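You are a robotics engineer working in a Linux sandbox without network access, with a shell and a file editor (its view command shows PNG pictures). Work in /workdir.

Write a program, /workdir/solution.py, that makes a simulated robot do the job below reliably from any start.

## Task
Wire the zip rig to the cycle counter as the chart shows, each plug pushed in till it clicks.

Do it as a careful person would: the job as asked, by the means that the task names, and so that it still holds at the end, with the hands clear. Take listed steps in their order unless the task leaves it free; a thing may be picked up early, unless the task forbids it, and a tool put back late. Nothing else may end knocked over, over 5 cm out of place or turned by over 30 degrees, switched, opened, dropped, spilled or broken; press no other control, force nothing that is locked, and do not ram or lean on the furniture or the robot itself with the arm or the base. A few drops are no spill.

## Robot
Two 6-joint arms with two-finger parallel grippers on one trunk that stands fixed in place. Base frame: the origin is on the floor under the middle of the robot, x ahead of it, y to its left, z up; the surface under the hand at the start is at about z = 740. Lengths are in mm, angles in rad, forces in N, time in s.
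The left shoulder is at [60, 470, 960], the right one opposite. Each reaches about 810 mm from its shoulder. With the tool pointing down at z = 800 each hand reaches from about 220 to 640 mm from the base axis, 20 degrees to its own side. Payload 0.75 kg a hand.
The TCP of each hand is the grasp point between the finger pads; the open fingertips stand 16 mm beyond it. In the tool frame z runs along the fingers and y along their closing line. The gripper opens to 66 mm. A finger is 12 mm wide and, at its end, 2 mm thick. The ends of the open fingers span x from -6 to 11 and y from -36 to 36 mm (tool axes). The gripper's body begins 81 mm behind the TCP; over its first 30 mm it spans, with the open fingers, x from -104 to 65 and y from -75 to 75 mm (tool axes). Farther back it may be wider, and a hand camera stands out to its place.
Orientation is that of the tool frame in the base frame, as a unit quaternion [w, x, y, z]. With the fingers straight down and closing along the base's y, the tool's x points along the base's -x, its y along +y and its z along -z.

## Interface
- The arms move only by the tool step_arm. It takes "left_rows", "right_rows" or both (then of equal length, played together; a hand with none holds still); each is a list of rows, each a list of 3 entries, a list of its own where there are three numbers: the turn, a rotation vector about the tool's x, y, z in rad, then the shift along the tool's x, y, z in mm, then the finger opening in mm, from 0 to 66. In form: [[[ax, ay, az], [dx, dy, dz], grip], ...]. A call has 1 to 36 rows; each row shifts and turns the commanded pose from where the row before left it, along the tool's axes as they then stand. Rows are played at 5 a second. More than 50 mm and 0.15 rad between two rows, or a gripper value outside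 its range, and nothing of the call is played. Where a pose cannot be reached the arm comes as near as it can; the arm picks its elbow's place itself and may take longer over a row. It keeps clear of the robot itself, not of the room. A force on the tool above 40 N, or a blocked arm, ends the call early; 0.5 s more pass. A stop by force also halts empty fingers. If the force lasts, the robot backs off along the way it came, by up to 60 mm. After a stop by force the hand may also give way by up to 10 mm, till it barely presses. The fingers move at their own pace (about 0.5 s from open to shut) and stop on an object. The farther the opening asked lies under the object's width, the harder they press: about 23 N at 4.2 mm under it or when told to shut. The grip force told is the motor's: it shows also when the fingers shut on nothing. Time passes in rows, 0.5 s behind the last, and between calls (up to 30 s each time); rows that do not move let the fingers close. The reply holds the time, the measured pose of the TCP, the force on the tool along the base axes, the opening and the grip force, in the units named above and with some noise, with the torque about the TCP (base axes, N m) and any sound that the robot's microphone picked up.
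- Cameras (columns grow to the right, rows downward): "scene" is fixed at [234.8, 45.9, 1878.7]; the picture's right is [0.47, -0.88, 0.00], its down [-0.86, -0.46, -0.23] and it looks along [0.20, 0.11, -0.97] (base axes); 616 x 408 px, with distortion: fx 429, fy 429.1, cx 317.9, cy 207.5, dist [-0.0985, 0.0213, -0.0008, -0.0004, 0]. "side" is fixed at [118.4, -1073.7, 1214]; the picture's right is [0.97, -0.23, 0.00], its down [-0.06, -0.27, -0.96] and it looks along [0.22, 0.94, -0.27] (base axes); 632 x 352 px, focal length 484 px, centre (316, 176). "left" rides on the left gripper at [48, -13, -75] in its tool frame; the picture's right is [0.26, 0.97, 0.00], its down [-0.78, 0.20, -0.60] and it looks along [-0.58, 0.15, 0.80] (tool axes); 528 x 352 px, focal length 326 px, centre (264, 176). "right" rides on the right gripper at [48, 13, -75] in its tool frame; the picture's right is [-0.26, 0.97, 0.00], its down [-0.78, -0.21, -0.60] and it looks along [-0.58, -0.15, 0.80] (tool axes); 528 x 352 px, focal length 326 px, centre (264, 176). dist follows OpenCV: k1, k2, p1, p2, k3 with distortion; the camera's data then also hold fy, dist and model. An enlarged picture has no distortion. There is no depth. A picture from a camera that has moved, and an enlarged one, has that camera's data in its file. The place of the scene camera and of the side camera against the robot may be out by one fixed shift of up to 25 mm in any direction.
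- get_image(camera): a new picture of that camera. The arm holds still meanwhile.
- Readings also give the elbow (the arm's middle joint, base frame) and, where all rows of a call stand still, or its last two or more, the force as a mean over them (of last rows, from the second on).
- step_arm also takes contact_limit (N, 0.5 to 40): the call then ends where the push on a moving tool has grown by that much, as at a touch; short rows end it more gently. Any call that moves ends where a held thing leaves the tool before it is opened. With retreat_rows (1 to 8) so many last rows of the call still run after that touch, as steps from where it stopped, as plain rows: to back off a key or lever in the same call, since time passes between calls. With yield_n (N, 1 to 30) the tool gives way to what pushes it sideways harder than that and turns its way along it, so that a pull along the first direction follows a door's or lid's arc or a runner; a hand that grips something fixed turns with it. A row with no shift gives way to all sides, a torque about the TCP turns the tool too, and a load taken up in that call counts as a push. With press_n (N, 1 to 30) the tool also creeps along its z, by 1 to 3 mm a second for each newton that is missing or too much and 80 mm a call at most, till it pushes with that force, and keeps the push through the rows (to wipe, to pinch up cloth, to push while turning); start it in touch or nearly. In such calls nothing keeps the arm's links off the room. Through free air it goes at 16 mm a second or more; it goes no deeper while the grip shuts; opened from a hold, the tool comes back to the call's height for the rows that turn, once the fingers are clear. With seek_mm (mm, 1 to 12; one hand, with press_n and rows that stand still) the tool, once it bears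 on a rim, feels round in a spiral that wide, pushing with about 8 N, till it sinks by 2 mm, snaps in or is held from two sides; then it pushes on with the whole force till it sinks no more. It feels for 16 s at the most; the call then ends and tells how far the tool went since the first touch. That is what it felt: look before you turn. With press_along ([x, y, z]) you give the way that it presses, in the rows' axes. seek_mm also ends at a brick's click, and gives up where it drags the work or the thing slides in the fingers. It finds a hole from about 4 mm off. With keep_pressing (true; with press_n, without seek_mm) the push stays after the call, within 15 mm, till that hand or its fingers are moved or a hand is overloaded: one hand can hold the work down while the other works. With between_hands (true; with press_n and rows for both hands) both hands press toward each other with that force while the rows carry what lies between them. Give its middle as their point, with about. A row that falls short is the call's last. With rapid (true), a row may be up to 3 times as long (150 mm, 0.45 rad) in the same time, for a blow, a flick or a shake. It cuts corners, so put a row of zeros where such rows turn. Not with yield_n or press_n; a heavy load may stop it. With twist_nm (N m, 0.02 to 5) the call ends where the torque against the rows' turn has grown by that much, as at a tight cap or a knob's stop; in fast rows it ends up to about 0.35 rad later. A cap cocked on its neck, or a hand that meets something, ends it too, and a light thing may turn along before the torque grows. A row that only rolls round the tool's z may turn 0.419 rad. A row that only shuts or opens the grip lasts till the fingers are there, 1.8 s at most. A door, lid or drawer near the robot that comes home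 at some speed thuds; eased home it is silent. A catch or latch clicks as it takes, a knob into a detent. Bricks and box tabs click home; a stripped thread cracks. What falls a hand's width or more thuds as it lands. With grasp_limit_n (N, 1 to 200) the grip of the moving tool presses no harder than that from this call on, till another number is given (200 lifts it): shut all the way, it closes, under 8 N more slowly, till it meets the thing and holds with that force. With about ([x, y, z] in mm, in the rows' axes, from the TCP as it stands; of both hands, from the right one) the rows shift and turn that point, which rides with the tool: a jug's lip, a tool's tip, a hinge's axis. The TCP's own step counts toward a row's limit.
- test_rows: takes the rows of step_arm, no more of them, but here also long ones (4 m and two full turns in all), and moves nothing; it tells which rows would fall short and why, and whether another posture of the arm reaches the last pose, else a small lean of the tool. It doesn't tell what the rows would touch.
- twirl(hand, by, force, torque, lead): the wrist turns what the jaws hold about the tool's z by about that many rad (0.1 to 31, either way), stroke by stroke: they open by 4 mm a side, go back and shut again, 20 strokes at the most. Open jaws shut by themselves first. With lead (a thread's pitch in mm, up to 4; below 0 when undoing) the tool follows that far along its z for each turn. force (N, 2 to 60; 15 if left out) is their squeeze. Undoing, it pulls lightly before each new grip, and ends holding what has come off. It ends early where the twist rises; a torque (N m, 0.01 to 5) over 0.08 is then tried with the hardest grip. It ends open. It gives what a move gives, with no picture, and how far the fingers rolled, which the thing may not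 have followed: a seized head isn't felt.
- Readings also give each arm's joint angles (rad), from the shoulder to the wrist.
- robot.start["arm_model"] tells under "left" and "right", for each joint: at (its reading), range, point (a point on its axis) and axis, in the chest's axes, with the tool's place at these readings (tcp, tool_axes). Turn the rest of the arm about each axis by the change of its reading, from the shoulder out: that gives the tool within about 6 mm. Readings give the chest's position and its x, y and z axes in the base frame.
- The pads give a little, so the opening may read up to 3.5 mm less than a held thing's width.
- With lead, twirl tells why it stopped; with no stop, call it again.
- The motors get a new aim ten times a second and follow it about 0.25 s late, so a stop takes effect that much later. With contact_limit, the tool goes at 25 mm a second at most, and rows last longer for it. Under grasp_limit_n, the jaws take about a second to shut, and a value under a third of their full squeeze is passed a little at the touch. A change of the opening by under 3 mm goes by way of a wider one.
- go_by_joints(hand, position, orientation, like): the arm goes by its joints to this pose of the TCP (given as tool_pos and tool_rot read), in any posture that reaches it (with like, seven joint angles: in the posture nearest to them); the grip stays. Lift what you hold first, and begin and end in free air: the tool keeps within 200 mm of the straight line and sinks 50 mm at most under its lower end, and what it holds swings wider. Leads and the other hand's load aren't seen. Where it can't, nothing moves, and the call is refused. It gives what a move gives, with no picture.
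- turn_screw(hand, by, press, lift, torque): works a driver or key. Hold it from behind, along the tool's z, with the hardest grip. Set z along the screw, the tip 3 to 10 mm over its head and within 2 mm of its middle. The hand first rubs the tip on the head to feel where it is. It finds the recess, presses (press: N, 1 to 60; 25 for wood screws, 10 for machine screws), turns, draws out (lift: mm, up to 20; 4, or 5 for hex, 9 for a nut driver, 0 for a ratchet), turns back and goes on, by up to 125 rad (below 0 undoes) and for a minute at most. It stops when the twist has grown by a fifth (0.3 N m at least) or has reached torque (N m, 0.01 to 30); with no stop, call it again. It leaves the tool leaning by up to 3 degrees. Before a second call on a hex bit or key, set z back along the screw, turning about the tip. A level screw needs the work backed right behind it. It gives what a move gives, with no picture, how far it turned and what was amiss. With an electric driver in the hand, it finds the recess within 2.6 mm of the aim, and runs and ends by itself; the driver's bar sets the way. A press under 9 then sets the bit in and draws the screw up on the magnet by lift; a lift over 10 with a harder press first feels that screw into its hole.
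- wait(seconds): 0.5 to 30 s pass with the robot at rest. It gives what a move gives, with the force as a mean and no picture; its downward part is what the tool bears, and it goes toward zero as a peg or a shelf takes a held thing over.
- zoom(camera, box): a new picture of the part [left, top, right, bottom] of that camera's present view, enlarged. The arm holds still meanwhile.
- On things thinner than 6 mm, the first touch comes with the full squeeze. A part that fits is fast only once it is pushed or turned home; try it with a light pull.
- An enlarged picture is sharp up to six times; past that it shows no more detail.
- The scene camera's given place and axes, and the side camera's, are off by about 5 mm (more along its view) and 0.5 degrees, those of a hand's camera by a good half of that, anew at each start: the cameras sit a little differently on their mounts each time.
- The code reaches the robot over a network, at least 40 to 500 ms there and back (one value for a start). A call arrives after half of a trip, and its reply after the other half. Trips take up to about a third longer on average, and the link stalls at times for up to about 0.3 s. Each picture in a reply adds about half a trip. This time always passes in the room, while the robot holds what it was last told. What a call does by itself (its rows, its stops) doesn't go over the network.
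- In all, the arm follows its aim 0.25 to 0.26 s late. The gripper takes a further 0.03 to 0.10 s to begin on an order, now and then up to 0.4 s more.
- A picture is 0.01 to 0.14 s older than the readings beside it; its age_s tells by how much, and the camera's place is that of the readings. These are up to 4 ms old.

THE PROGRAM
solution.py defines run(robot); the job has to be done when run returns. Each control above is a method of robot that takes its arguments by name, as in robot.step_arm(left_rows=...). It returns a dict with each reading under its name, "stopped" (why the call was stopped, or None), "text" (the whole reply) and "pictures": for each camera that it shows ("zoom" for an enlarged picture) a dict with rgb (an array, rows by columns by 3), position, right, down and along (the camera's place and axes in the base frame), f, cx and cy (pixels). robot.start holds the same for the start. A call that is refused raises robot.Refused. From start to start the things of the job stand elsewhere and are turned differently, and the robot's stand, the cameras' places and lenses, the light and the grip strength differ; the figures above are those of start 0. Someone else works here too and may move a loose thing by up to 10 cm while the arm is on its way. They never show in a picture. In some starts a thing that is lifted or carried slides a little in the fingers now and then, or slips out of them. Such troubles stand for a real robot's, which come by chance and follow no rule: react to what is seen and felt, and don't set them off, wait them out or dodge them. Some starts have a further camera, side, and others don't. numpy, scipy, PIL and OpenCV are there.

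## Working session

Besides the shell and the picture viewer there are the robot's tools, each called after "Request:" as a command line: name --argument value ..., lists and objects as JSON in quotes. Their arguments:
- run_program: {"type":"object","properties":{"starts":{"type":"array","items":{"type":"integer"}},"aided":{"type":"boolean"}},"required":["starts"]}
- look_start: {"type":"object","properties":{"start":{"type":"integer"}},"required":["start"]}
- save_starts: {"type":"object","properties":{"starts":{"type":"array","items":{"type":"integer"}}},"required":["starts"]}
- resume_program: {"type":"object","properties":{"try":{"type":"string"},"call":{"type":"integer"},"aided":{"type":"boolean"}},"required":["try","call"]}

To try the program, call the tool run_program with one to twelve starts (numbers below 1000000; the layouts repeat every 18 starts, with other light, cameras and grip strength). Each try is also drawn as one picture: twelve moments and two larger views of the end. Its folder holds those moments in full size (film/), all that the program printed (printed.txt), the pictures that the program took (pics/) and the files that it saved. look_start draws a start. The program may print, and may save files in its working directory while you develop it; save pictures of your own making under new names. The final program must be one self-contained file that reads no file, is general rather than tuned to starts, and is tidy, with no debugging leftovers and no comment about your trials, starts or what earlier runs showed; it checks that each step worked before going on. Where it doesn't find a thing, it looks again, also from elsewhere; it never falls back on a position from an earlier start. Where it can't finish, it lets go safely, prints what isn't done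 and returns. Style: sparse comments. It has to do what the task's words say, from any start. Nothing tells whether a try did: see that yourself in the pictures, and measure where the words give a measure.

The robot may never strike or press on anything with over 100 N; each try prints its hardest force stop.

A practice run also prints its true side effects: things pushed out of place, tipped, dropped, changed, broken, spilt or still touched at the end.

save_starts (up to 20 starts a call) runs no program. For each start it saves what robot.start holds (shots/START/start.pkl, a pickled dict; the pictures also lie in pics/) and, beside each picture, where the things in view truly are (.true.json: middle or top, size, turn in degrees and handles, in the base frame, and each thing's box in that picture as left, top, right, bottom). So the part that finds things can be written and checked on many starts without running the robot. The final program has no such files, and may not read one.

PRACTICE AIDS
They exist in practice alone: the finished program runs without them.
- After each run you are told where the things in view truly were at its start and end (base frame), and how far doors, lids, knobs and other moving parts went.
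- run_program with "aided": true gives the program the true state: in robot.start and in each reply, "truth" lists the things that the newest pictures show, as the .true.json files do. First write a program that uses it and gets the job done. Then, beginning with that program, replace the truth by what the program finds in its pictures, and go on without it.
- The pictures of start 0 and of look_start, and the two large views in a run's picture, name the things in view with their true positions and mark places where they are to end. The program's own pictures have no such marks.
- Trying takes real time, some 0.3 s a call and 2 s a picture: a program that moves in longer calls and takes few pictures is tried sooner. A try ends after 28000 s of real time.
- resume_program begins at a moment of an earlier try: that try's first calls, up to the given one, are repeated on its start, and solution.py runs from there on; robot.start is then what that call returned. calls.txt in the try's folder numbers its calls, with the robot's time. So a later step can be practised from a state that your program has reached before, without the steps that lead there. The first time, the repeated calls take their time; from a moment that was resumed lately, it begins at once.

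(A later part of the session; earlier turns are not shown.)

View /workdir/w/m.png

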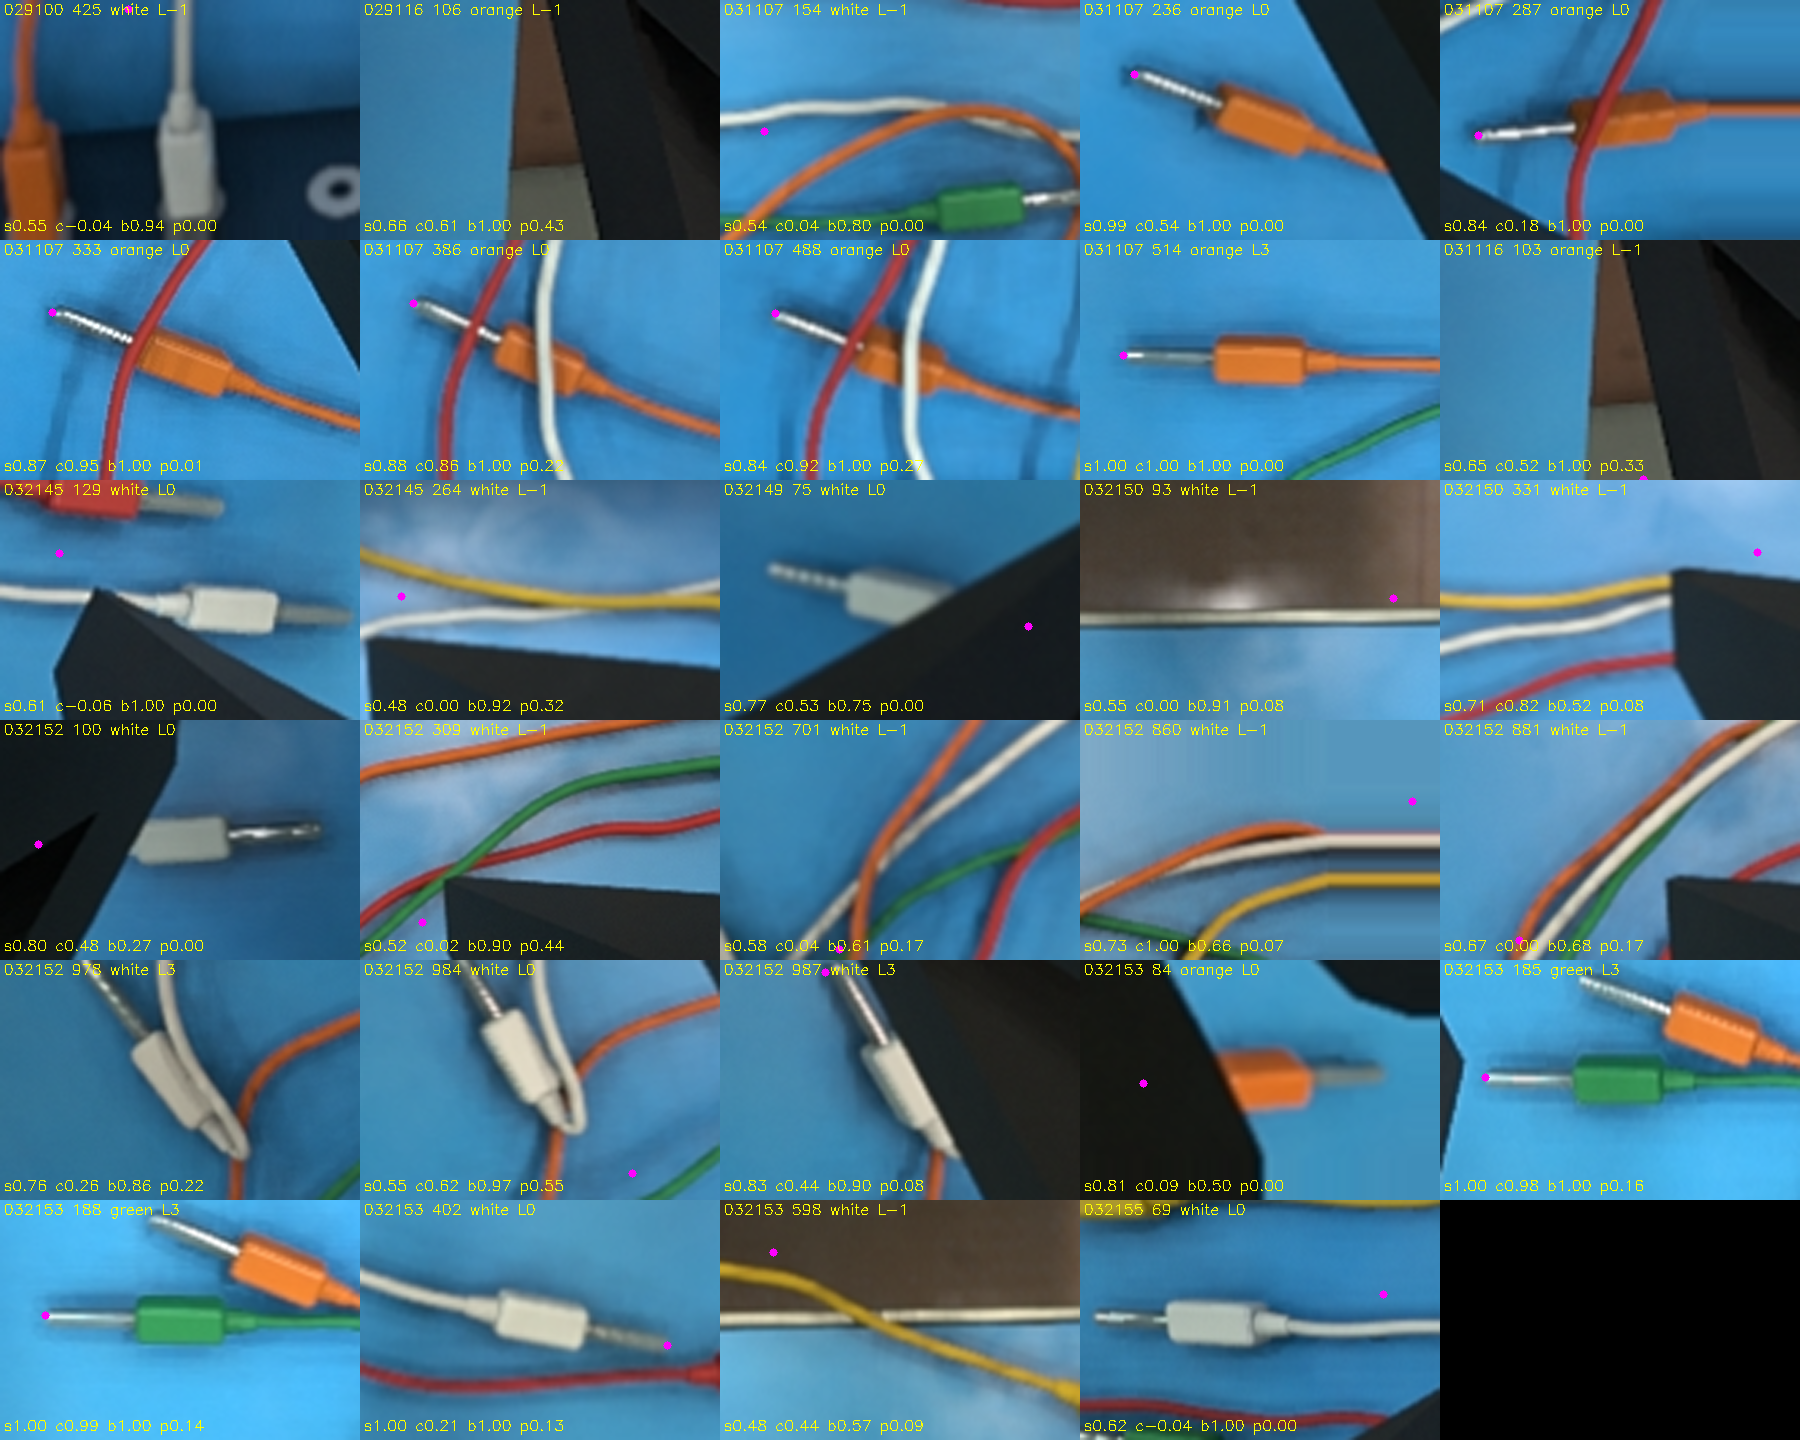

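View /workdir/w/m2.png

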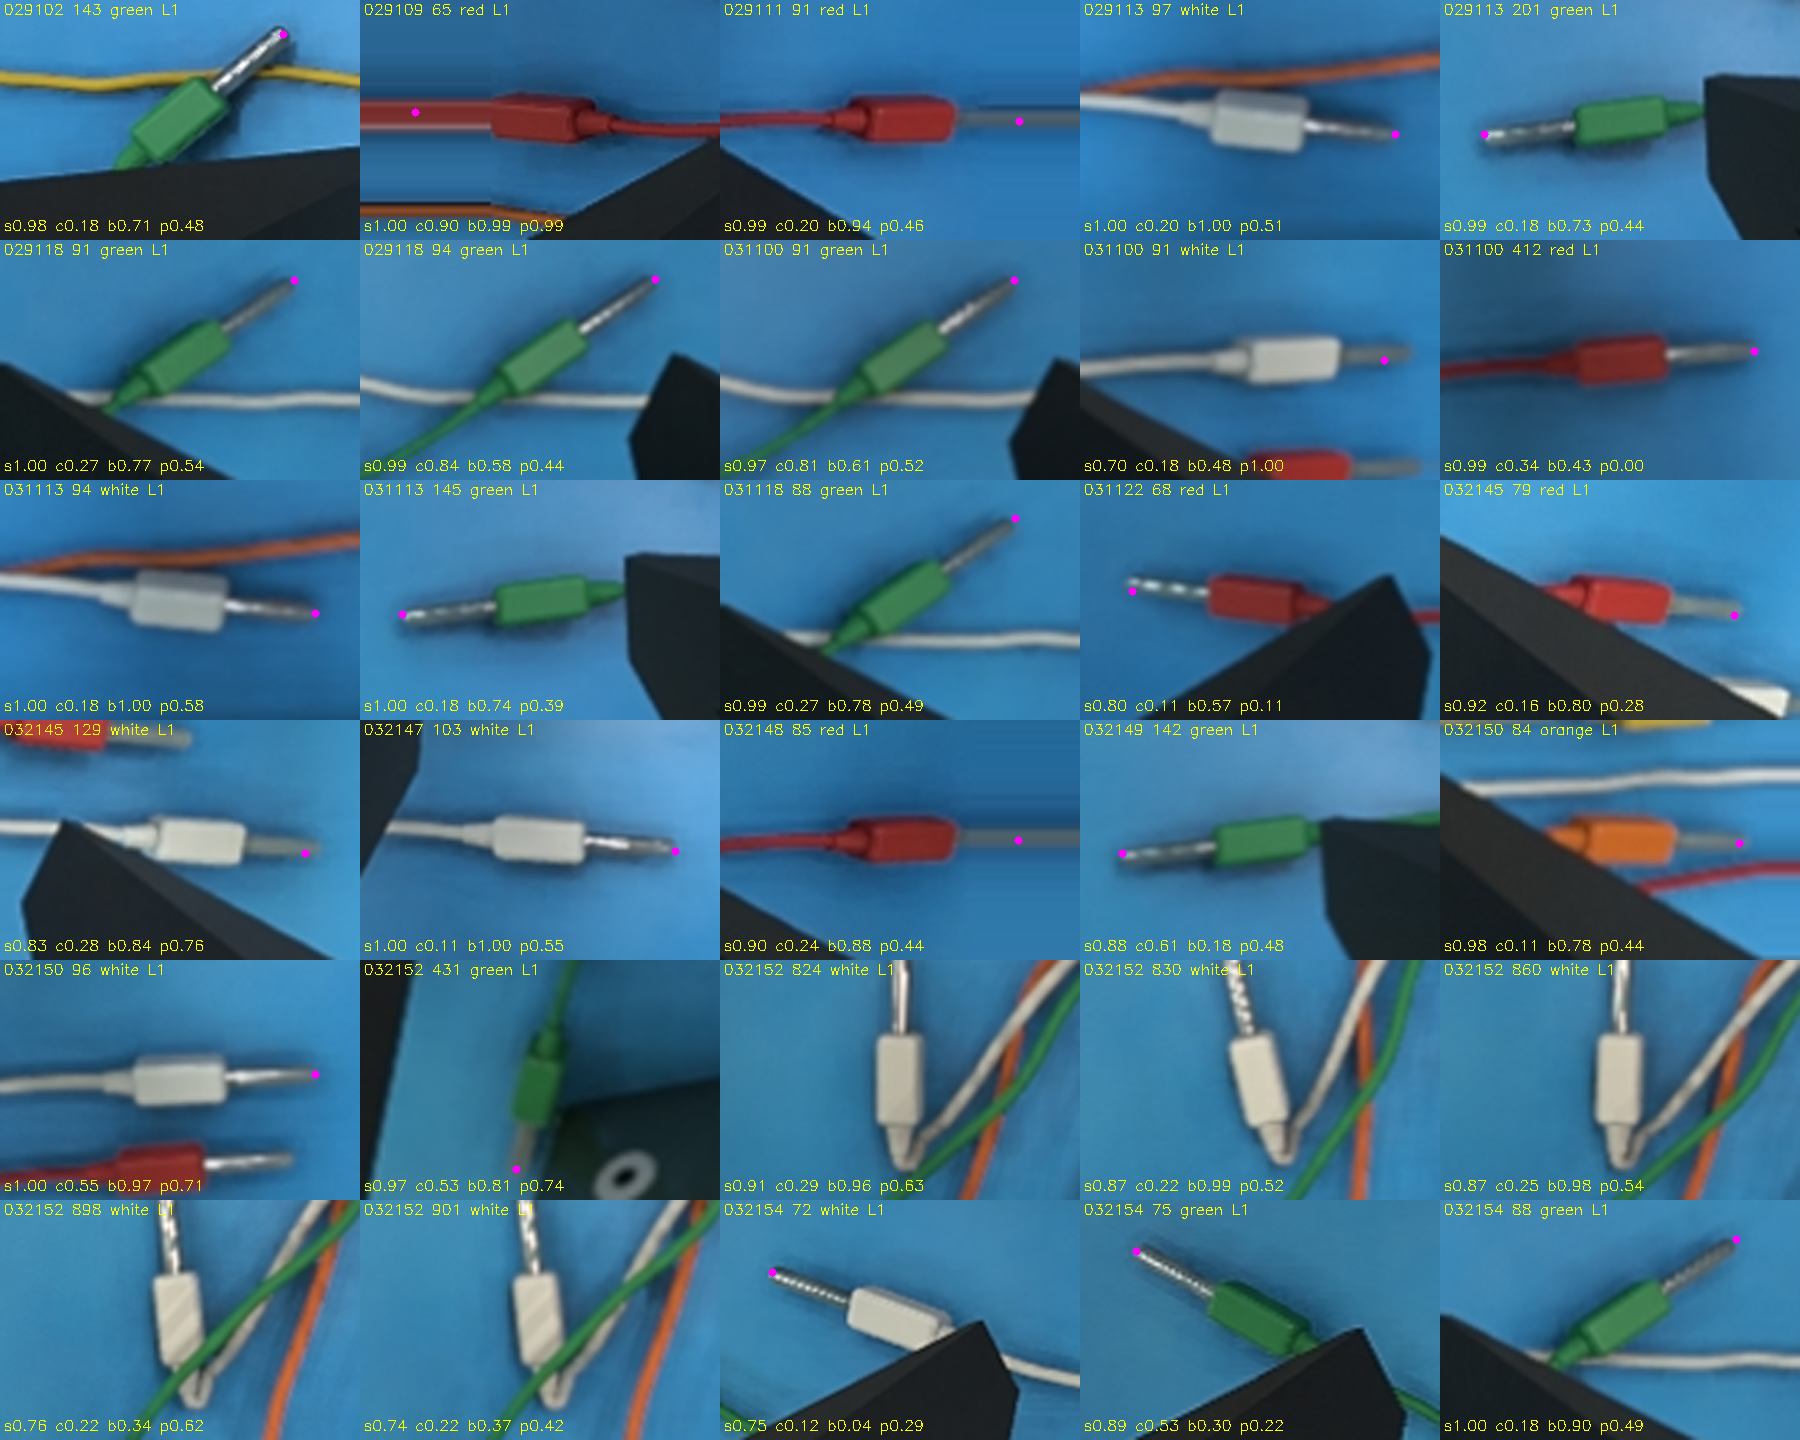

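```bash
cd /workdir; wc -l src/*.py; cat src/d_plug.py
```

```text
   51 src/a_geom.py
  239 src/b_arm.py
  105 src/c_panel.py
  234 src/d_plug.py
   78 src/e_chart.py
  182 src/g_room.py
  104 src/h_push.py
  145 src/i_plan.py
  371 src/j_job.py
    4 src/k_run.py
   44 src/x_dbg.py
 1557 total


HUES = {"red": (1, 10), "orange": (24, 10), "yellow": (50, 13), "green": (140, 30), "white": None}


def ramp(value, low, high):
    return np.clip((value - low) / (high - low), 0, 1)


def likeness(view, colour):
    """For each pixel, from 0 to 1, how well it passes for the lead of this colour."""
    rgb = cv2.GaussianBlur(np.float32(view.rgb), (0, 0), 0.7)
    hue, saturation, value = cv2.split(cv2.cvtColor(rgb, cv2.COLOR_RGB2HSV))
    if HUES[colour] is None:
        bluish = abs(hue - 210) < 50
        return ramp(saturation, 0.3 + 0.1 * bluish, 0.18 + 0.08 * bluish) * ramp(rgb.min(axis=2), 50, 85)
    middle, width = HUES[colour]
    off = abs((hue - middle + 180) % 360 - 180)
    return ramp(off, 1.25 * width, 0.9 * width) * ramp(saturation, 0.2, 0.42) * ramp(value, 25, 50)


def other_leads(masks, colour):
    others = np.max([mask for other, mask in masks.items() if other != colour], axis=0)
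    return cv2.morphologyEx(others * (masks[colour] < others), cv2.MORPH_OPEN, np.ones((3, 3)))


def bare_table(view):
    hue, saturation, value = cv2.split(cv2.cvtColor(np.float32(view.rgb), cv2.COLOR_RGB2HSV))
    return np.float32((abs(hue - 206) < 18) & (saturation > 0.3) & (value > 70))


def hoops(*sections):
    angles = np.linspace(0, 2 * np.pi, 48, endpoint=False)
    return np.array([[x, r * np.cos(a), r * np.sin(a)] for x, r in sections for a in angles])


def rounded_box(half, radius):
    ways = unit(np.array(list(itertools.product((0.0, 1.0), repeat=3))[1:]))
    return np.array([(np.array(half) - radius + radius * way) * signs
                     for way in ways for signs in itertools.product((-1, 1), repeat=3)])


BODY = rounded_box([14.85, 6.85, 6.85], 2.65)
BOOT = hoops((-14.85, 4.4), (-24.75, 3.0))
PIN = hoops((15, PIN_RADIUS), (TIP, PIN_RADIUS))
CORD = hoops((-25, 2.0), (-33, 3.5))
RING = hoops((0, RING_RADIUS))


def sample(image, pixels):
    return cv2.remap(image, np.float32(pixels), None, cv2.INTER_LINEAR, borderMode=cv2.BORDER_REPLICATE)


def in_picture(view, pixels, margin=2):
    return np.all((pixels > margin) & (pixels < np.array(view.rgb.shape[1::-1]) - 1 - margin), axis=-1)


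def silhouette(view, centre, axes, solids, covers):
    """Points about a millimetre apart on the outline of some convex solids, and their outward normals."""
    hulls = []
    for solid in solids + covers:
        pixels = view.project(centre + solid @ axes.T)
        order = cv2.convexHull(np.float32(pixels), returnPoints=False)[:, 0]
        order = np.r_[order, order[0]]
        sides = np.diff(pixels[order], axis=0)
        hulls.append((solid[order], pixels[order], unit(sides[:, ::-1] * [1, -1]), np.linalg.norm(sides, axis=1)))
    scale, points, normals = view.scale(centre), [], []
    for hull in hulls[:len(solids)]:
        corners, _, outward, lengths = hull
        run = np.r_[0, np.cumsum(lengths)]
        marks = np.arange(0, run[-1], scale)
        on = np.column_stack([np.interp(marks, run, corners[:, k]) for k in range(3)])
        pixels = view.project(centre + on @ axes.T)
        free = in_picture(view, pixels)
        for other in hulls:
            if other is not hull:
                free &= ((pixels[:, None] - other[1][:-1]) * other[2]).sum(axis=2).max(axis=1) > 0.5 * scale
        points.append(on[free])
        normals.append(outward[np.searchsorted(run, marks[free], side="right") - 1])
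    return np.concatenate(points), np.concatenate(normals)


def find_edges(view, mask, pixels, normals, reach, gap, depth):
    """Along each normal, the sharpest step out of the mask, and how clear it is."""
    steps = np.arange(-reach, reach + 0.1, 0.25)
    line = pixels[:, None] + steps[:, None] * normals[:, None]
    rgb, out = np.float32(view.rgb), normals[:, None]
    slope = np.linalg.norm(sample(rgb, line + 0.7 * out) - sample(rgb, line - 0.7 * out), axis=2)
    within = np.max([sample(mask, line - k * gap * out) for k in range(1, depth + 1)], axis=0)
    clear = within * (1 - sample(mask, line + gap * out))
    best = (slope * clear * np.exp(-0.7 * (steps / reach) ** 2)).argmax(axis=1)
    each = np.arange(len(pixels))
    contrast = slope / (np.linalg.norm(sample(rgb, line), axis=2) + 20)
    return line[each, best], (clear * ramp(contrast, 0.04, 0.14))[each, best]


def fit_outline(view, mask, centre, axes, spread, solids, covers, reaches):
    """Moves a model till its outline lies on the mask's edges. Also gives the share that does."""
    def placed(change):
        return centre + axes @ change[:3], axes @ turn(change[3:])

    def misses(change):
        p, R = placed(change)
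        return ((view.project(p + points @ R.T) - edges) * normals).sum(axis=1)

    change, scale = np.zeros(6), view.scale(centre)
    noise = max(0.5, 0.12 * scale)
    for reach in reaches:
        p, R = placed(change)
        points, normals = silhouette(view, p, R, solids, covers)
        if len(points) < 20:
            return centre, axes, 0.0
        edges, clear = find_edges(view, mask, view.project(p + points @ R.T), normals,
                                  max(2, reach * scale), max(1.5, 0.4 * scale), int(np.clip(1.6 * scale, 1, 6)))
        for _ in range(4):
            miss = misses(change)
            slopes = np.column_stack([(misses(change + 1e-4 * way) - miss) / 1e-4 for way in np.eye(6)])
            weight = clear / (1 + (miss / max(noise, 0.3 * reach * scale)) ** 2) / noise ** 2 / 4
            change -= np.linalg.solve(slopes.T * weight @ slopes + np.diag(1 / spread ** 2),
                                      slopes.T * weight @ miss + change / spread ** 2)
    fit_outline.last = edges, clear, misses(change)  # DBG
    return *placed(change), np.mean((clear > 0.4) & (abs(misses(change)) < 2.5 * noise))


@dataclass(eq=False)
class Plug:
    """The middle of a plug's body, and its axes with x along the pin."""

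    colour: str
    centre: np.ndarray
    axes: np.ndarray
    score: float = 0.0

    @property
    def yaw(self):
        return np.degrees(np.arctan2(self.axes[1, 0], self.axes[0, 0]))

    @property
    def on_edge(self):
        return abs(self.axes[2, 1:]).min() > 0.25


LOG = []  # DBG
LYING = np.array([8, 8, 1, 0.05, 0.05, 0.3])  # how freely a fit may shift and turn the plug
HELD = np.array([5, 1, 5, 0.03, 0.2, 0.03])


def fit_plug(view, mask, guess, spread, reaches):
    return Plug(guess.colour, *fit_outline(view, mask, guess.centre, guess.axes, spread,
                                           [BODY, BOOT], [PIN, CORD], reaches))


def seen_share(view, mask, plug, points):
    pixels = view.project(plug.centre + np.atleast_3d(points) @ plug.axes.T)
    return sample(mask, pixels) * in_picture(view, pixels)


def cord_behind(view, mask, plug):
    """From -1 to 1: how much more of the lead is seen behind the plug than ahead of it."""
    fan = np.array([[r * heading(a)[:, 0] for a in np.linspace(-1, 1, 21) * 0.55 * r] for r in range(20, 75, 5)])
    return seen_share(view, mask, plug, -fan).max(axis=1).mean() - seen_share(view, mask, plug, fan).max(axis=1).mean()


def patch(xs, ys):
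    return np.array([[[x, y, 0.0] for x in xs] for y in ys])


def on_open_table(view, panels, point):
    low = view.position + np.linspace(0.6, 1, 20)[:, None] * (point - view.position)
    return 150 < point[0] < 680 and abs(point[1]) < 720 and not any(p.depth(low).max() > 0 for p in panels)


def find_plugs(view, colour, panels, least):
    """The plugs of this colour that lie on the table: places where the lead is thick, tried both ways round."""
    mask, bare, lit, plugs = likeness(view, colour), bare_table(view), np.float32(view.rgb.max(axis=2) > 55), []
    bridged = cv2.morphologyEx(mask, cv2.MORPH_CLOSE, cv2.getStructuringElement(cv2.MORPH_ELLIPSE, (9, 9)))
    mask = np.maximum(mask, bridged * (1 - bare))
    thickness = cv2.distanceTransform(np.uint8(mask > 0.5), cv2.DIST_L2, 5)
    pixels = np.dstack(np.meshgrid(np.arange(mask.shape[1]), np.arange(mask.shape[0])))
    places = view.on_level(pixels, REST_Z)
    distance = (places - view.position) @ view.axes[:, 2]
    thickness *= distance / view.f * (distance < 600)
    for _ in range(12):
        peak = np.unravel_index(thickness.argmax(), mask.shape)
        if thickness[peak] < 4.5:
            break
        near = np.linalg.norm(places - places[peak], axis=2) < max(30, 2.5 * thickness[peak])
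        core = places[near & (thickness > 0.65 * thickness[peak])]
        wide, thickness[near] = thickness[peak] > 14, 0
        if wide or len(core) < 6 or not on_open_table(view, panels, core.mean(axis=0)):
            continue
        long = np.linalg.eigh(np.cov(core[:, :2].T))[1][:, 1]
        fits = [fit_plug(view, mask, Plug(colour, core.mean(axis=0), heading(yaw)), LYING, (6, 4, 2.5, 1.5, 1))
                for yaw in np.degrees(np.arctan2(long[1], long[0])) + np.array([0, 180])]
        best = max(fits, key=lambda plug: plug.score + 0.5 * cord_behind(view, mask, plug))
        filled = seen_share(view, mask, best, patch(range(-22, 12, 2), (-2, 0, 2))).mean()
        flanked = seen_share(view, bare, best, patch(range(-24, 30, 2), (-17, -13, 13, 17))).mean()
        in_box = max(panel.depth(best.centre + TIP * best.axes[:, 0]) for panel in panels) > 8
        best.score *= seen_share(view, lit, best, patch(range(-60, 61, 4), (0,))).mean()
        LOG.append((best, filled, flanked, cord_behind(view, mask, best)))  # DBG
        if best.score > least and filled > 0.7 and flanked > 0.4 and cord_behind(view, mask, best) > least - 0.5 and not in_box:
            plugs.append(best)
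    return plugs


def fit_held(view, guess, on_edge):
    """A plug between the fingers, which may have slid or tipped from the guess. Its roll about the pin is ignored."""
    mask, fits = likeness(view, guess.colour), []
    roll, spread = turn(X * on_edge * np.pi / 4), HELD + 0.2 * on_edge * np.eye(6)[3]
    for shift, pitch in itertools.product(((0, 0, 0), (7, 0, 0), (-7, 0, 0), (0, 0, -6)), (0, 0.3, -0.3)):
        start = Plug(guess.colour, guess.centre + guess.axes @ shift, guess.axes @ turn(Y * pitch) @ roll)
        fit = fit_plug(view, mask, start, spread, (5, 3, 2, 1, 0.6, 0.6))
        fit.axes = fit.axes @ turn(X * angle_about(X, Y, fit.axes.T @ guess.axes[:, 1]))
        left_out = seen_share(view, mask, fit, patch((17, 18, 19), (-5, -4, 4, 5)) + 6 * Z).mean()
        fit.score -= 0.4 * left_out + (np.linalg.norm(fit.centre - guess.centre) / 35) ** 2
        fits.append(fit)
    return max(fits, key=lambda fit: fit.score)


def pin_covered(view, plug):
    """How much of a coloured lead shows across the pin. The pin's own reflections end at its sides."""
    leads = np.max([likeness(view, colour) for colour in HUES if HUES[colour]], axis=0)
    left, middle, right = seen_share(view, leads, plug, patch(range(26, 48), (5.5, 0, -5.5)) + 2 * Z).mean(axis=1)
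    return min(middle, max(left, right))


def ring_offset(view, mouth, axes, plug):
    """How far, along its panel, a socket's pale ring lies from where it is expected; none if it isn't clear."""
    red = np.float32(view.rgb[..., 0])
    dark, pale = np.percentile(sample(red, view.project(mouth + patch(range(-13, 14), range(-13, 14))[..., ::-1] @ axes.T)), [25, 85])
    covers = [(plug.centre + solid @ plug.axes.T - mouth) @ axes for solid in (PIN, BODY)]
    seen, _, score = fit_outline(view, ramp((red - dark) / (pale - dark + 1), 0.35, 0.65), mouth, axes,
                                 np.array([0.05, 3, 3, 1e-3, 1e-3, 1e-3]), [RING], covers, (3, 2, 1, 0.6))
    return (seen - mouth) * (score > 0.2)
```

```bash
cd /workdir; cat src/j_job.py src/k_run.py
```

```text
class Job:
    SEARCH = (285, 55, 0, 0.6), (470, 0, 0, 0.6), (380, 30, -25, 0.55), (285, -20, 10, 0.45), (450, 55, 20, 0.45), (540, 0, 0, 0.5)

    def __init__(self, robot):
        self.troubles = Trouble, robot.Refused, np.linalg.LinAlgError, cv2.error
        self.arms = self.left, self.right = Arm(robot, "left"), Arm(robot, "right")
        self.survey = Survey(self.arms)
        self.room = Room(self.survey.panels)
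        self.planner = Planner(self.arms, self.room)
        self.out = self.grip = self.held = None

    @contextmanager
    def going_on(self, during):
        try:
            yield
        except self.troubles as trouble:
            print(f"{during}: {trouble}")

    # Moving about

    def park(self, arm):
        p, R = np.array([280.0, 420 * arm.side, 1010]), attitude(0)
        for _ in range(3):
            with self.going_on("Parking"):
                a, Ra = arm.pose()
                if a[2] < 900 and (path := self.planner.route(arm, p, R)):
                    arm.follow(path)
                elif a[2] < 900:
                    arm.move([np.clip(a[0], 280, 420), a[1], 930], Ra)
                else:
                    arm.crook()
                return arm.swing(arm.ik(p, R))
        raise Trouble(f"the {arm.name} hand doesn't get back to its side")

    def use(self, arm):
        """Only one arm is over the table at a time."""
        if self.out not in (None, arm):
            self.park(self.out)
        self.out = arm
        if not arm.in_step:
            self.park(arm)

    def travel(self, arm, p, R, hold=None):
        path = self.planner.route(arm, p, R, hold)
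        if path is None:
            raise Trouble(f"the {arm.name} hand has no clear way")
        arm.follow(path)

    def visit(self, arm, poses):
        """A picture from the first of these poses that the arm gets to, or None."""
        for p, R in poses:
            if arm.reaches(p, R) and p[2] > 810:
                with self.going_on("On the way to a look"):
                    self.use(arm)
                    if path := self.planner.route(arm, p, R):
                        arm.follow(path)
                        arm.grip(66)
                        return arm.view()
        return None

    # Looking

    def sight_sockets(self, arm, target, distance, inward, pitch, roll):
        view = self.visit(arm, [arm.viewpoint(np.array(target), distance, -inward * arm.side, pitch, roll * arm.side)])
        if view:
            self.survey.add(view)

    def find_panels(self):
        panels = self.survey.panels
        for (x, pitch), y in itertools.product(((570, 27), (570, 40), (510, 33)), (335, 25, 260, 100, 410, -50, 180, -130)):
            if len(panels) < 2 and not any(abs(panel.y - y) < 130 for panel in panels):
                self.sight_sockets(self.left, (x, y, SOCKET_Z), 350, 0, pitch, 0)
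        if len(panels) != 2:
            raise Trouble("the two rows of sockets weren't found")
        panels.sort(key=lambda panel: -panel.y)

    def calibrate(self, arm):
        """Sights the sockets from many sides, which shows how the arm and its camera are out."""
        left_box, right_box = self.survey.panels
        for way in ((250, -25, 35, 0), (250, 15, 25, 12), (280, 0, 35, 0), (290, -15, 25, 0), (300, 30, 40, 0), (320, 20, 30, 0)):
            if arm is self.left and self.survey.count(arm, left_box) < 3:
                self.sight_sockets(arm, left_box.middle, *way)
        for way in ((340, 0, 25, 0), (340, 15, 40, 12), (340, 30, 45, 0), (340, 30, 17, -12), (250, 45, 17, 0),
                    (250, 45, 40, -12), (250, 15, 25, -12), (250, 0, 17, 12), (300, -25, 35, 0)):
            self.sight_sockets(arm, right_box.middle, *way)
        for way in itertools.product((300, 380), (10, 35, -10), (22, 33), (0,)):
            if self.survey.count(arm, right_box) < 5:
                self.sight_sockets(arm, right_box.middle, *way)
        note("sightings", arm.name, self.survey.count(arm, left_box), self.survey.count(arm, right_box))  # DBG
        if self.survey.count(arm) < 3:
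            raise Trouble(f"the {arm.name} camera doesn't show the sockets")

    def read_chart(self):
        panels, labels = self.survey.panels, socket_labels(self.survey)
        middle = (panels[0].middle + panels[1].middle) / 2 + [150, 0, 170]
        for arm, shift, inward in itertools.product((self.right, self.left), (0, 70, -70), (20, 0)):
            view = self.visit(arm, [arm.viewpoint(middle + shift * Y, distance, -inward * arm.side, pitch, aside=(0.24, 0.13))
                                    for distance in (500, 470, 440) for pitch in (5, 15)])
            colours = view and read_chart(view, panels, labels)
            note("chart", arm.name, shift, inward, bool(view), colours)  # DBG
            if colours:
                self.room.sockets = [Socket(panels[i // 5], i % 5, 1 if i < 5 else -1, colour) for i, colour in enumerate(colours)]
                return
        raise Trouble("the chart couldn't be read")

    def overlook(self, arm, x, y, twist=0, least=0.6):
        """Notes what lies round this place on the table."""
        sight = unit(np.array([0, 0, 16]) - arm.eye)
        target = np.array([max(x, 285), y, TABLE])
        turns = [attitude(twist - yaw * arm.side, tilt) for yaw in (15, 45) for tilt in (-22, -8, 8)]
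        view = self.visit(arm, [(target - R @ (arm.eye + distance * sight), R) for R in turns for distance in (350, 290)])
        if view:
            self.room.note(view, least)

    def sweep(self, *strips):
        """Places from which to look over these strips of the table."""
        for x, shift, twist, least in strips:
            for arm in sorted(self.arms, key=lambda arm: arm is not self.out):
                for y in range(140, 620, 110) if arm is self.left else range(-30, -500, -110):
                    yield arm, x, y + shift, twist * arm.side, least

    def see_hold(self, arm, hold, socket):
        """How the plug really sits in the fingers, and how far the socket lies from where it was taken to be."""
        guess = in_room(hold, *arm.pose())
        view = arm.close_view(np.r_[guess.centre + BOOT @ guess.axes.T, socket.mouth + RING @ socket.panel.axes.T])
        plug = fit_held(view, guess, on_edge=arm.width > BODY_WIDTH + 1.7)
        if plug.score < 0.45:
            raise Trouble("it isn't seen in the fingers")
        note("covered", pin_covered(view, plug))  # DBG
        if pin_covered(view, plug) > 0.35 and len(socket.failures) < 4:
            raise Trouble("a lead hangs over its pin")
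        offset = ring_offset(view, socket.mouth, socket.panel.axes, plug)
        note("hold", plug.score, guess.axes.T @ (plug.centre - guess.centre), np.degrees(turn_vector(guess.axes.T @ plug.axes)), "ring", offset)  # DBG
        return in_tool(plug, view.tcp, view.tool), offset

    # Handling

    def approach(self, plug, socket):
        """Brings a hand over the plug. Returns the grip that it is to take, and where the plug is laid if not in its socket."""
        for grip in self.planner.grips(plug, socket)[:20]:
            spot = None if grip.direct else self.planner.free_spot(grip.arm, levelled(plug), grip.hold, socket)
            if grip.direct or spot:
                self.use(grip.arm)
                grip.arm.grip(grip.part.opening)
                p, R = tool_pose(levelled(plug), grip.hold)
                if path := self.planner.route(grip.arm, p - BACK_OFF * R[:, 2], R, then=[(p, R)]):
                    grip.arm.follow(path)
                    return grip, spot
        raise Trouble("no hand gets to it")

    def grasp(self, grip, plug):
        arm = grip.arm
        arm.grip(BY_BODY.opening)
        view = arm.view()
        seen = fit_plug(view, likeness(view, plug.colour), plug, LYING * [1, 1, 2, 5, 2, 1], (8, 6, 4, 2, 1, 0.6))
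        self.room.forget(plug)
        note("pre", seen.score, seen.centre, seen.centre - plug.centre, seen.yaw - plug.yaw)  # DBG
        if seen.score < (min(0.55, plug.score - 0.1) if grip.part is BY_BODY else 0.55):
            raise Trouble("it isn't where it was seen")
        self.take(arm, *tool_pose(levelled(seen), grip.hold), grip.part, seen.on_edge and grip.part is BY_BODY)
        self.held = grip.hold
        return levelled(seen)

    def take(self, arm, p, R, part, on_edge):
        arm.grip(part.opening)
        arm.move(p - 20 * R[:, 2], R, step=10, within=1.5, tries=3)
        note("gap", gap_to_stand(arm, p, R, arm.opening))  # DBG
        arm.follow(arm.line(arm.q, arm.ik(p, R), 6), learn=False)
        note("down", R.T @ (arm.pose()[0] - p), arm.force)  # DBG
        if np.linalg.norm(arm.pose()[0] - p) > 6:
            raise Trouble("the fingers didn't get down beside it")
        arm.grip(0)
        note("width", arm.width)  # DBG
        if not -3.5 < arm.width - part.width < (6 if on_edge else 1.7):
            raise Trouble("the fingers didn't close on it alone")

    def lift(self, arm, plug, tangled):
        """Draws the plug out from under whatever is over it, and up."""
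        p, R = tool_pose(plug, self.held)

        def room_above(back):
            return min(8, *(self.room.clearance(p - back * X + rise * Z, R, arm.width, self.held) for rise in range(20, 80, 8)))

        behind = p - 50 * plug.axes[:, 0] + Z
        if (tangled and arm.reaches(behind, R) and gap_to_stand(arm, behind, R, arm.width) > 4
                and self.room.clearance(behind, R, arm.width, self.held) > 4):
            note("slide")  # DBG
            p = behind
            arm.move(p, R, step=10)
        back = max((0, 25, 50, 75), key=room_above)
        if back:
            note("back", back)  # DBG
            arm.move(p - back * X + 4 * Z, R, step=12)
        arm.move(p - back * X + 35 * Z, R, step=12)

    def let_go(self, arm):
        """Opens a little, and draws the fingers back along their length."""
        if arm.opening == 0:
            arm.grip(arm.width + 7)
        self.held = None
        p, R = arm.pose()
        arm.move(p - BACK_OFF * R[:, 2], R, step=10)

    def lay_down(self, arm, spot):
        p, R = tool_pose(spot, self.held)
        self.travel(arm, p + 25 * Z, R, self.held)
        arm.move(p + 15 * Z, R, step=10, within=2, tries=3)
        arm.follow(arm.line(arm.q, arm.ik(p + 1.5 * Z, R), 6), learn=False)
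        note("laid", arm.pose()[0] - p, arm.width, arm.force)  # DBG
        self.let_go(arm)
        self.room.loose.append(spot)

    def stand_off(self, arm, socket):
        """Brings the held plug before its socket, rolled as suits the arm."""
        for spare in (1, 0.6, 0.3):
            cost, socket.roll = self.planner.best_push(arm, self.held, socket, spare)
            if cost < np.inf:
                note("roll", socket.roll, cost, spare)  # DBG
                return self.travel(arm, *tool_pose(socket.plug_at(Push.STAND_OFF, socket.roll), self.held), self.held)
        raise Trouble("it sits badly in the fingers")

    def plug_in(self, arm, socket):
        self.held = squared(self.held)
        self.stand_off(arm, socket)
        for _ in range(2):
            self.held, offset = self.see_hold(arm, self.held, socket)
            if self.planner.push_cost(arm, self.held, socket, socket.roll, spare=0.3) == np.inf:
                self.stand_off(arm, socket)
                self.held, offset = self.see_hold(arm, self.held, socket)
            socket.push = Push(arm, self.held, socket, offset)
            socket.push.line_up()
            if self.push_home(socket):
                return
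        raise Trouble("it doesn't click in")

    def push_home(self, socket):
        """A plug is let go only once it has clicked. Otherwise it is drawn out again."""
        push, arm = socket.push, socket.push.arm
        socket.seated = push.drive()
        if socket.seated:
            self.let_go(arm)
            p, R = arm.pose()
            arm.move(p + 20 * Z, R)
        else:
            push.withdraw()
        return socket.seated

    def recover(self, socket):
        """Sets down what is held, takes the hand off the table and looks what lies there."""
        arm = self.out
        plug = self.held and in_room(self.held, *arm.pose())
        socket.doubtful = bool(plug and socket.push) and socket.panel.depth(plug.centre + TIP * plug.axes[:, 0]) > Push.ENTERED
        with self.going_on("Laying it down"):
            if plug and arm.width > 2 and not socket.doubtful:
                if spot := self.planner.free_spot(arm, plug, self.held, socket):
                    self.lay_down(arm, spot)
        x, y, z = arm.pose()[0]
        with self.going_on("Letting go"):
            if arm.opening == 0 or z < 800:
                self.let_go(arm)
        self.overlook(arm, min(x, socket.panel.x - 90), y)

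    def serve(self, socket, plug):
        self.overlook(self.left if plug.centre[1] > 60 else self.right, plug.centre[0] - 30, plug.centre[1])
        near = [p for p in self.room.plugs(plug.colour) if np.linalg.norm(p.centre - plug.centre) < 150]
        if not near:
            return
        plug = max(near, key=lambda p: p.score)
        self.grip, spot = self.approach(plug, socket)
        grip = self.grip  # DBG
        note("grip", grip.arm.name, grip.part.at, np.degrees([np.arctan2(grip.hold.axes[2, 0], -grip.hold.axes[0, 0]), np.arcsin(grip.hold.axes[1, 2])]), grip.direct, grip.cost, "clutter", self.room.crowding(plug, grip.part), self.room.overlaid(plug))  # DBG
        arm, tangled = self.grip.arm, self.room.overlaid(plug) or len(socket.failures) % 2
        self.lift(arm, self.grasp(self.grip, plug), tangled)
        if spot:
            note("spot", spot.centre, spot.yaw)  # DBG
            self.lay_down(arm, spot)
            socket.failures = [None] * len(socket.failures)
        else:
            self.plug_in(arm, socket)

    def revisit(self, socket):
        """Looks closely at a socket. A plug that sticks in it but isn't home is taken and pushed again."""
        push, arm = socket.push, socket.push.arm
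        p, R = push.pose(PIN_LENGTH - 5)
        note("revisit", socket.index, socket.colour)  # DBG
        self.use(arm)
        arm.grip(BY_BODY.opening)
        self.travel(arm, p - BACK_OFF * R[:, 2], R)
        plug = socket.find_plug(arm.view())
        socket.seated = bool(plug) and socket.depth(plug) > (26 if socket.seated else 28)
        if plug and not socket.seated:
            self.take(arm, *push.pose(socket.depth(plug)), BY_BODY, on_edge=True)
            self.held = push.hold
            if not self.push_home(socket):
                self.plug_in(arm, socket)

    def attempt(self, step, socket, *more):
        self.grip, socket.doubtful = None, False
        try:
            step(socket, *more)
        except self.troubles as trouble:
            print(f"{socket.colour} plug: {trouble}")
            socket.failures.append(self.grip)
            self.recover(socket)

    # The job

    def wire(self):
        search = self.sweep(*self.SEARCH)
        while self.room.open_sockets():
            if pair := self.planner.choose(self.out):
                plug, socket = pair
                socket.tries += 1
                note("==", socket.index, socket.colour, plug.centre, round(plug.yaw), socket.mouth)  # DBG
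                self.attempt(self.serve, socket, plug)
                for _ in range(2):
                    if socket.doubtful:
                        self.attempt(self.revisit, socket)
                if socket.seated:
                    search = self.sweep(*self.SEARCH)
                elif socket.tries in (4, 7):
                    for place in self.sweep((350, 0, 15, 0.6)):
                        self.overlook(*place)
            elif place := next(search, None):
                self.overlook(*place)
            else:
                break

    def inspect(self):
        """Looks over both boxes, and closely at any socket that doesn't show as it should."""
        for arm, panel in zip(self.arms, self.room.panels):
            view = self.visit(arm, [arm.viewpoint(panel.middle - 20 * X, distance, -inward * arm.side, 50)
                                    for inward in (0, 20, 35) for distance in (260, 300)])
            for socket in self.room.sockets:
                if view and socket.panel is panel and socket.push:
                    plug = socket.find_plug(view)
                    if not (socket.seated and plug and socket.depth(plug) > 26.5):
                        self.attempt(self.revisit, socket)

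    def work(self):
        for arm in (self.right, self.left):
            self.park(arm)
        self.find_panels()
        for arm in self.arms:
            self.calibrate(arm)
        self.read_chart()
        for place in self.sweep((285, 0, 0, 0.6)):
            self.overlook(*place)
        note([(p.colour, p.centre.round().tolist(), round(p.yaw), round(p.score, 2)) for p in self.room.loose], self.survey.panels)  # DBG
        for _ in range(3):
            self.wire()
            self.inspect()
            if not self.room.open_sockets():
                break

    def run(self):
        with self.going_on("Stopped"):
            self.work()
        with self.going_on("At the end"):
            if self.out:
                self.out.grip(max(self.out.opening, BY_BODY.opening))
                self.park(self.out)
        for socket in self.room.open_sockets():
            box = "left" if socket.side > 0 else "right"
            print(f"Not done: the {socket.colour} lead isn't in socket {socket.index + 1} from the left on the {box} box.")
        if not self.room.sockets:
            print("Not done: no lead is plugged in.")
        elif not self.room.open_sockets():
            print("All ten plugs are home.")


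def run(robot):
    Job(robot).run()
```

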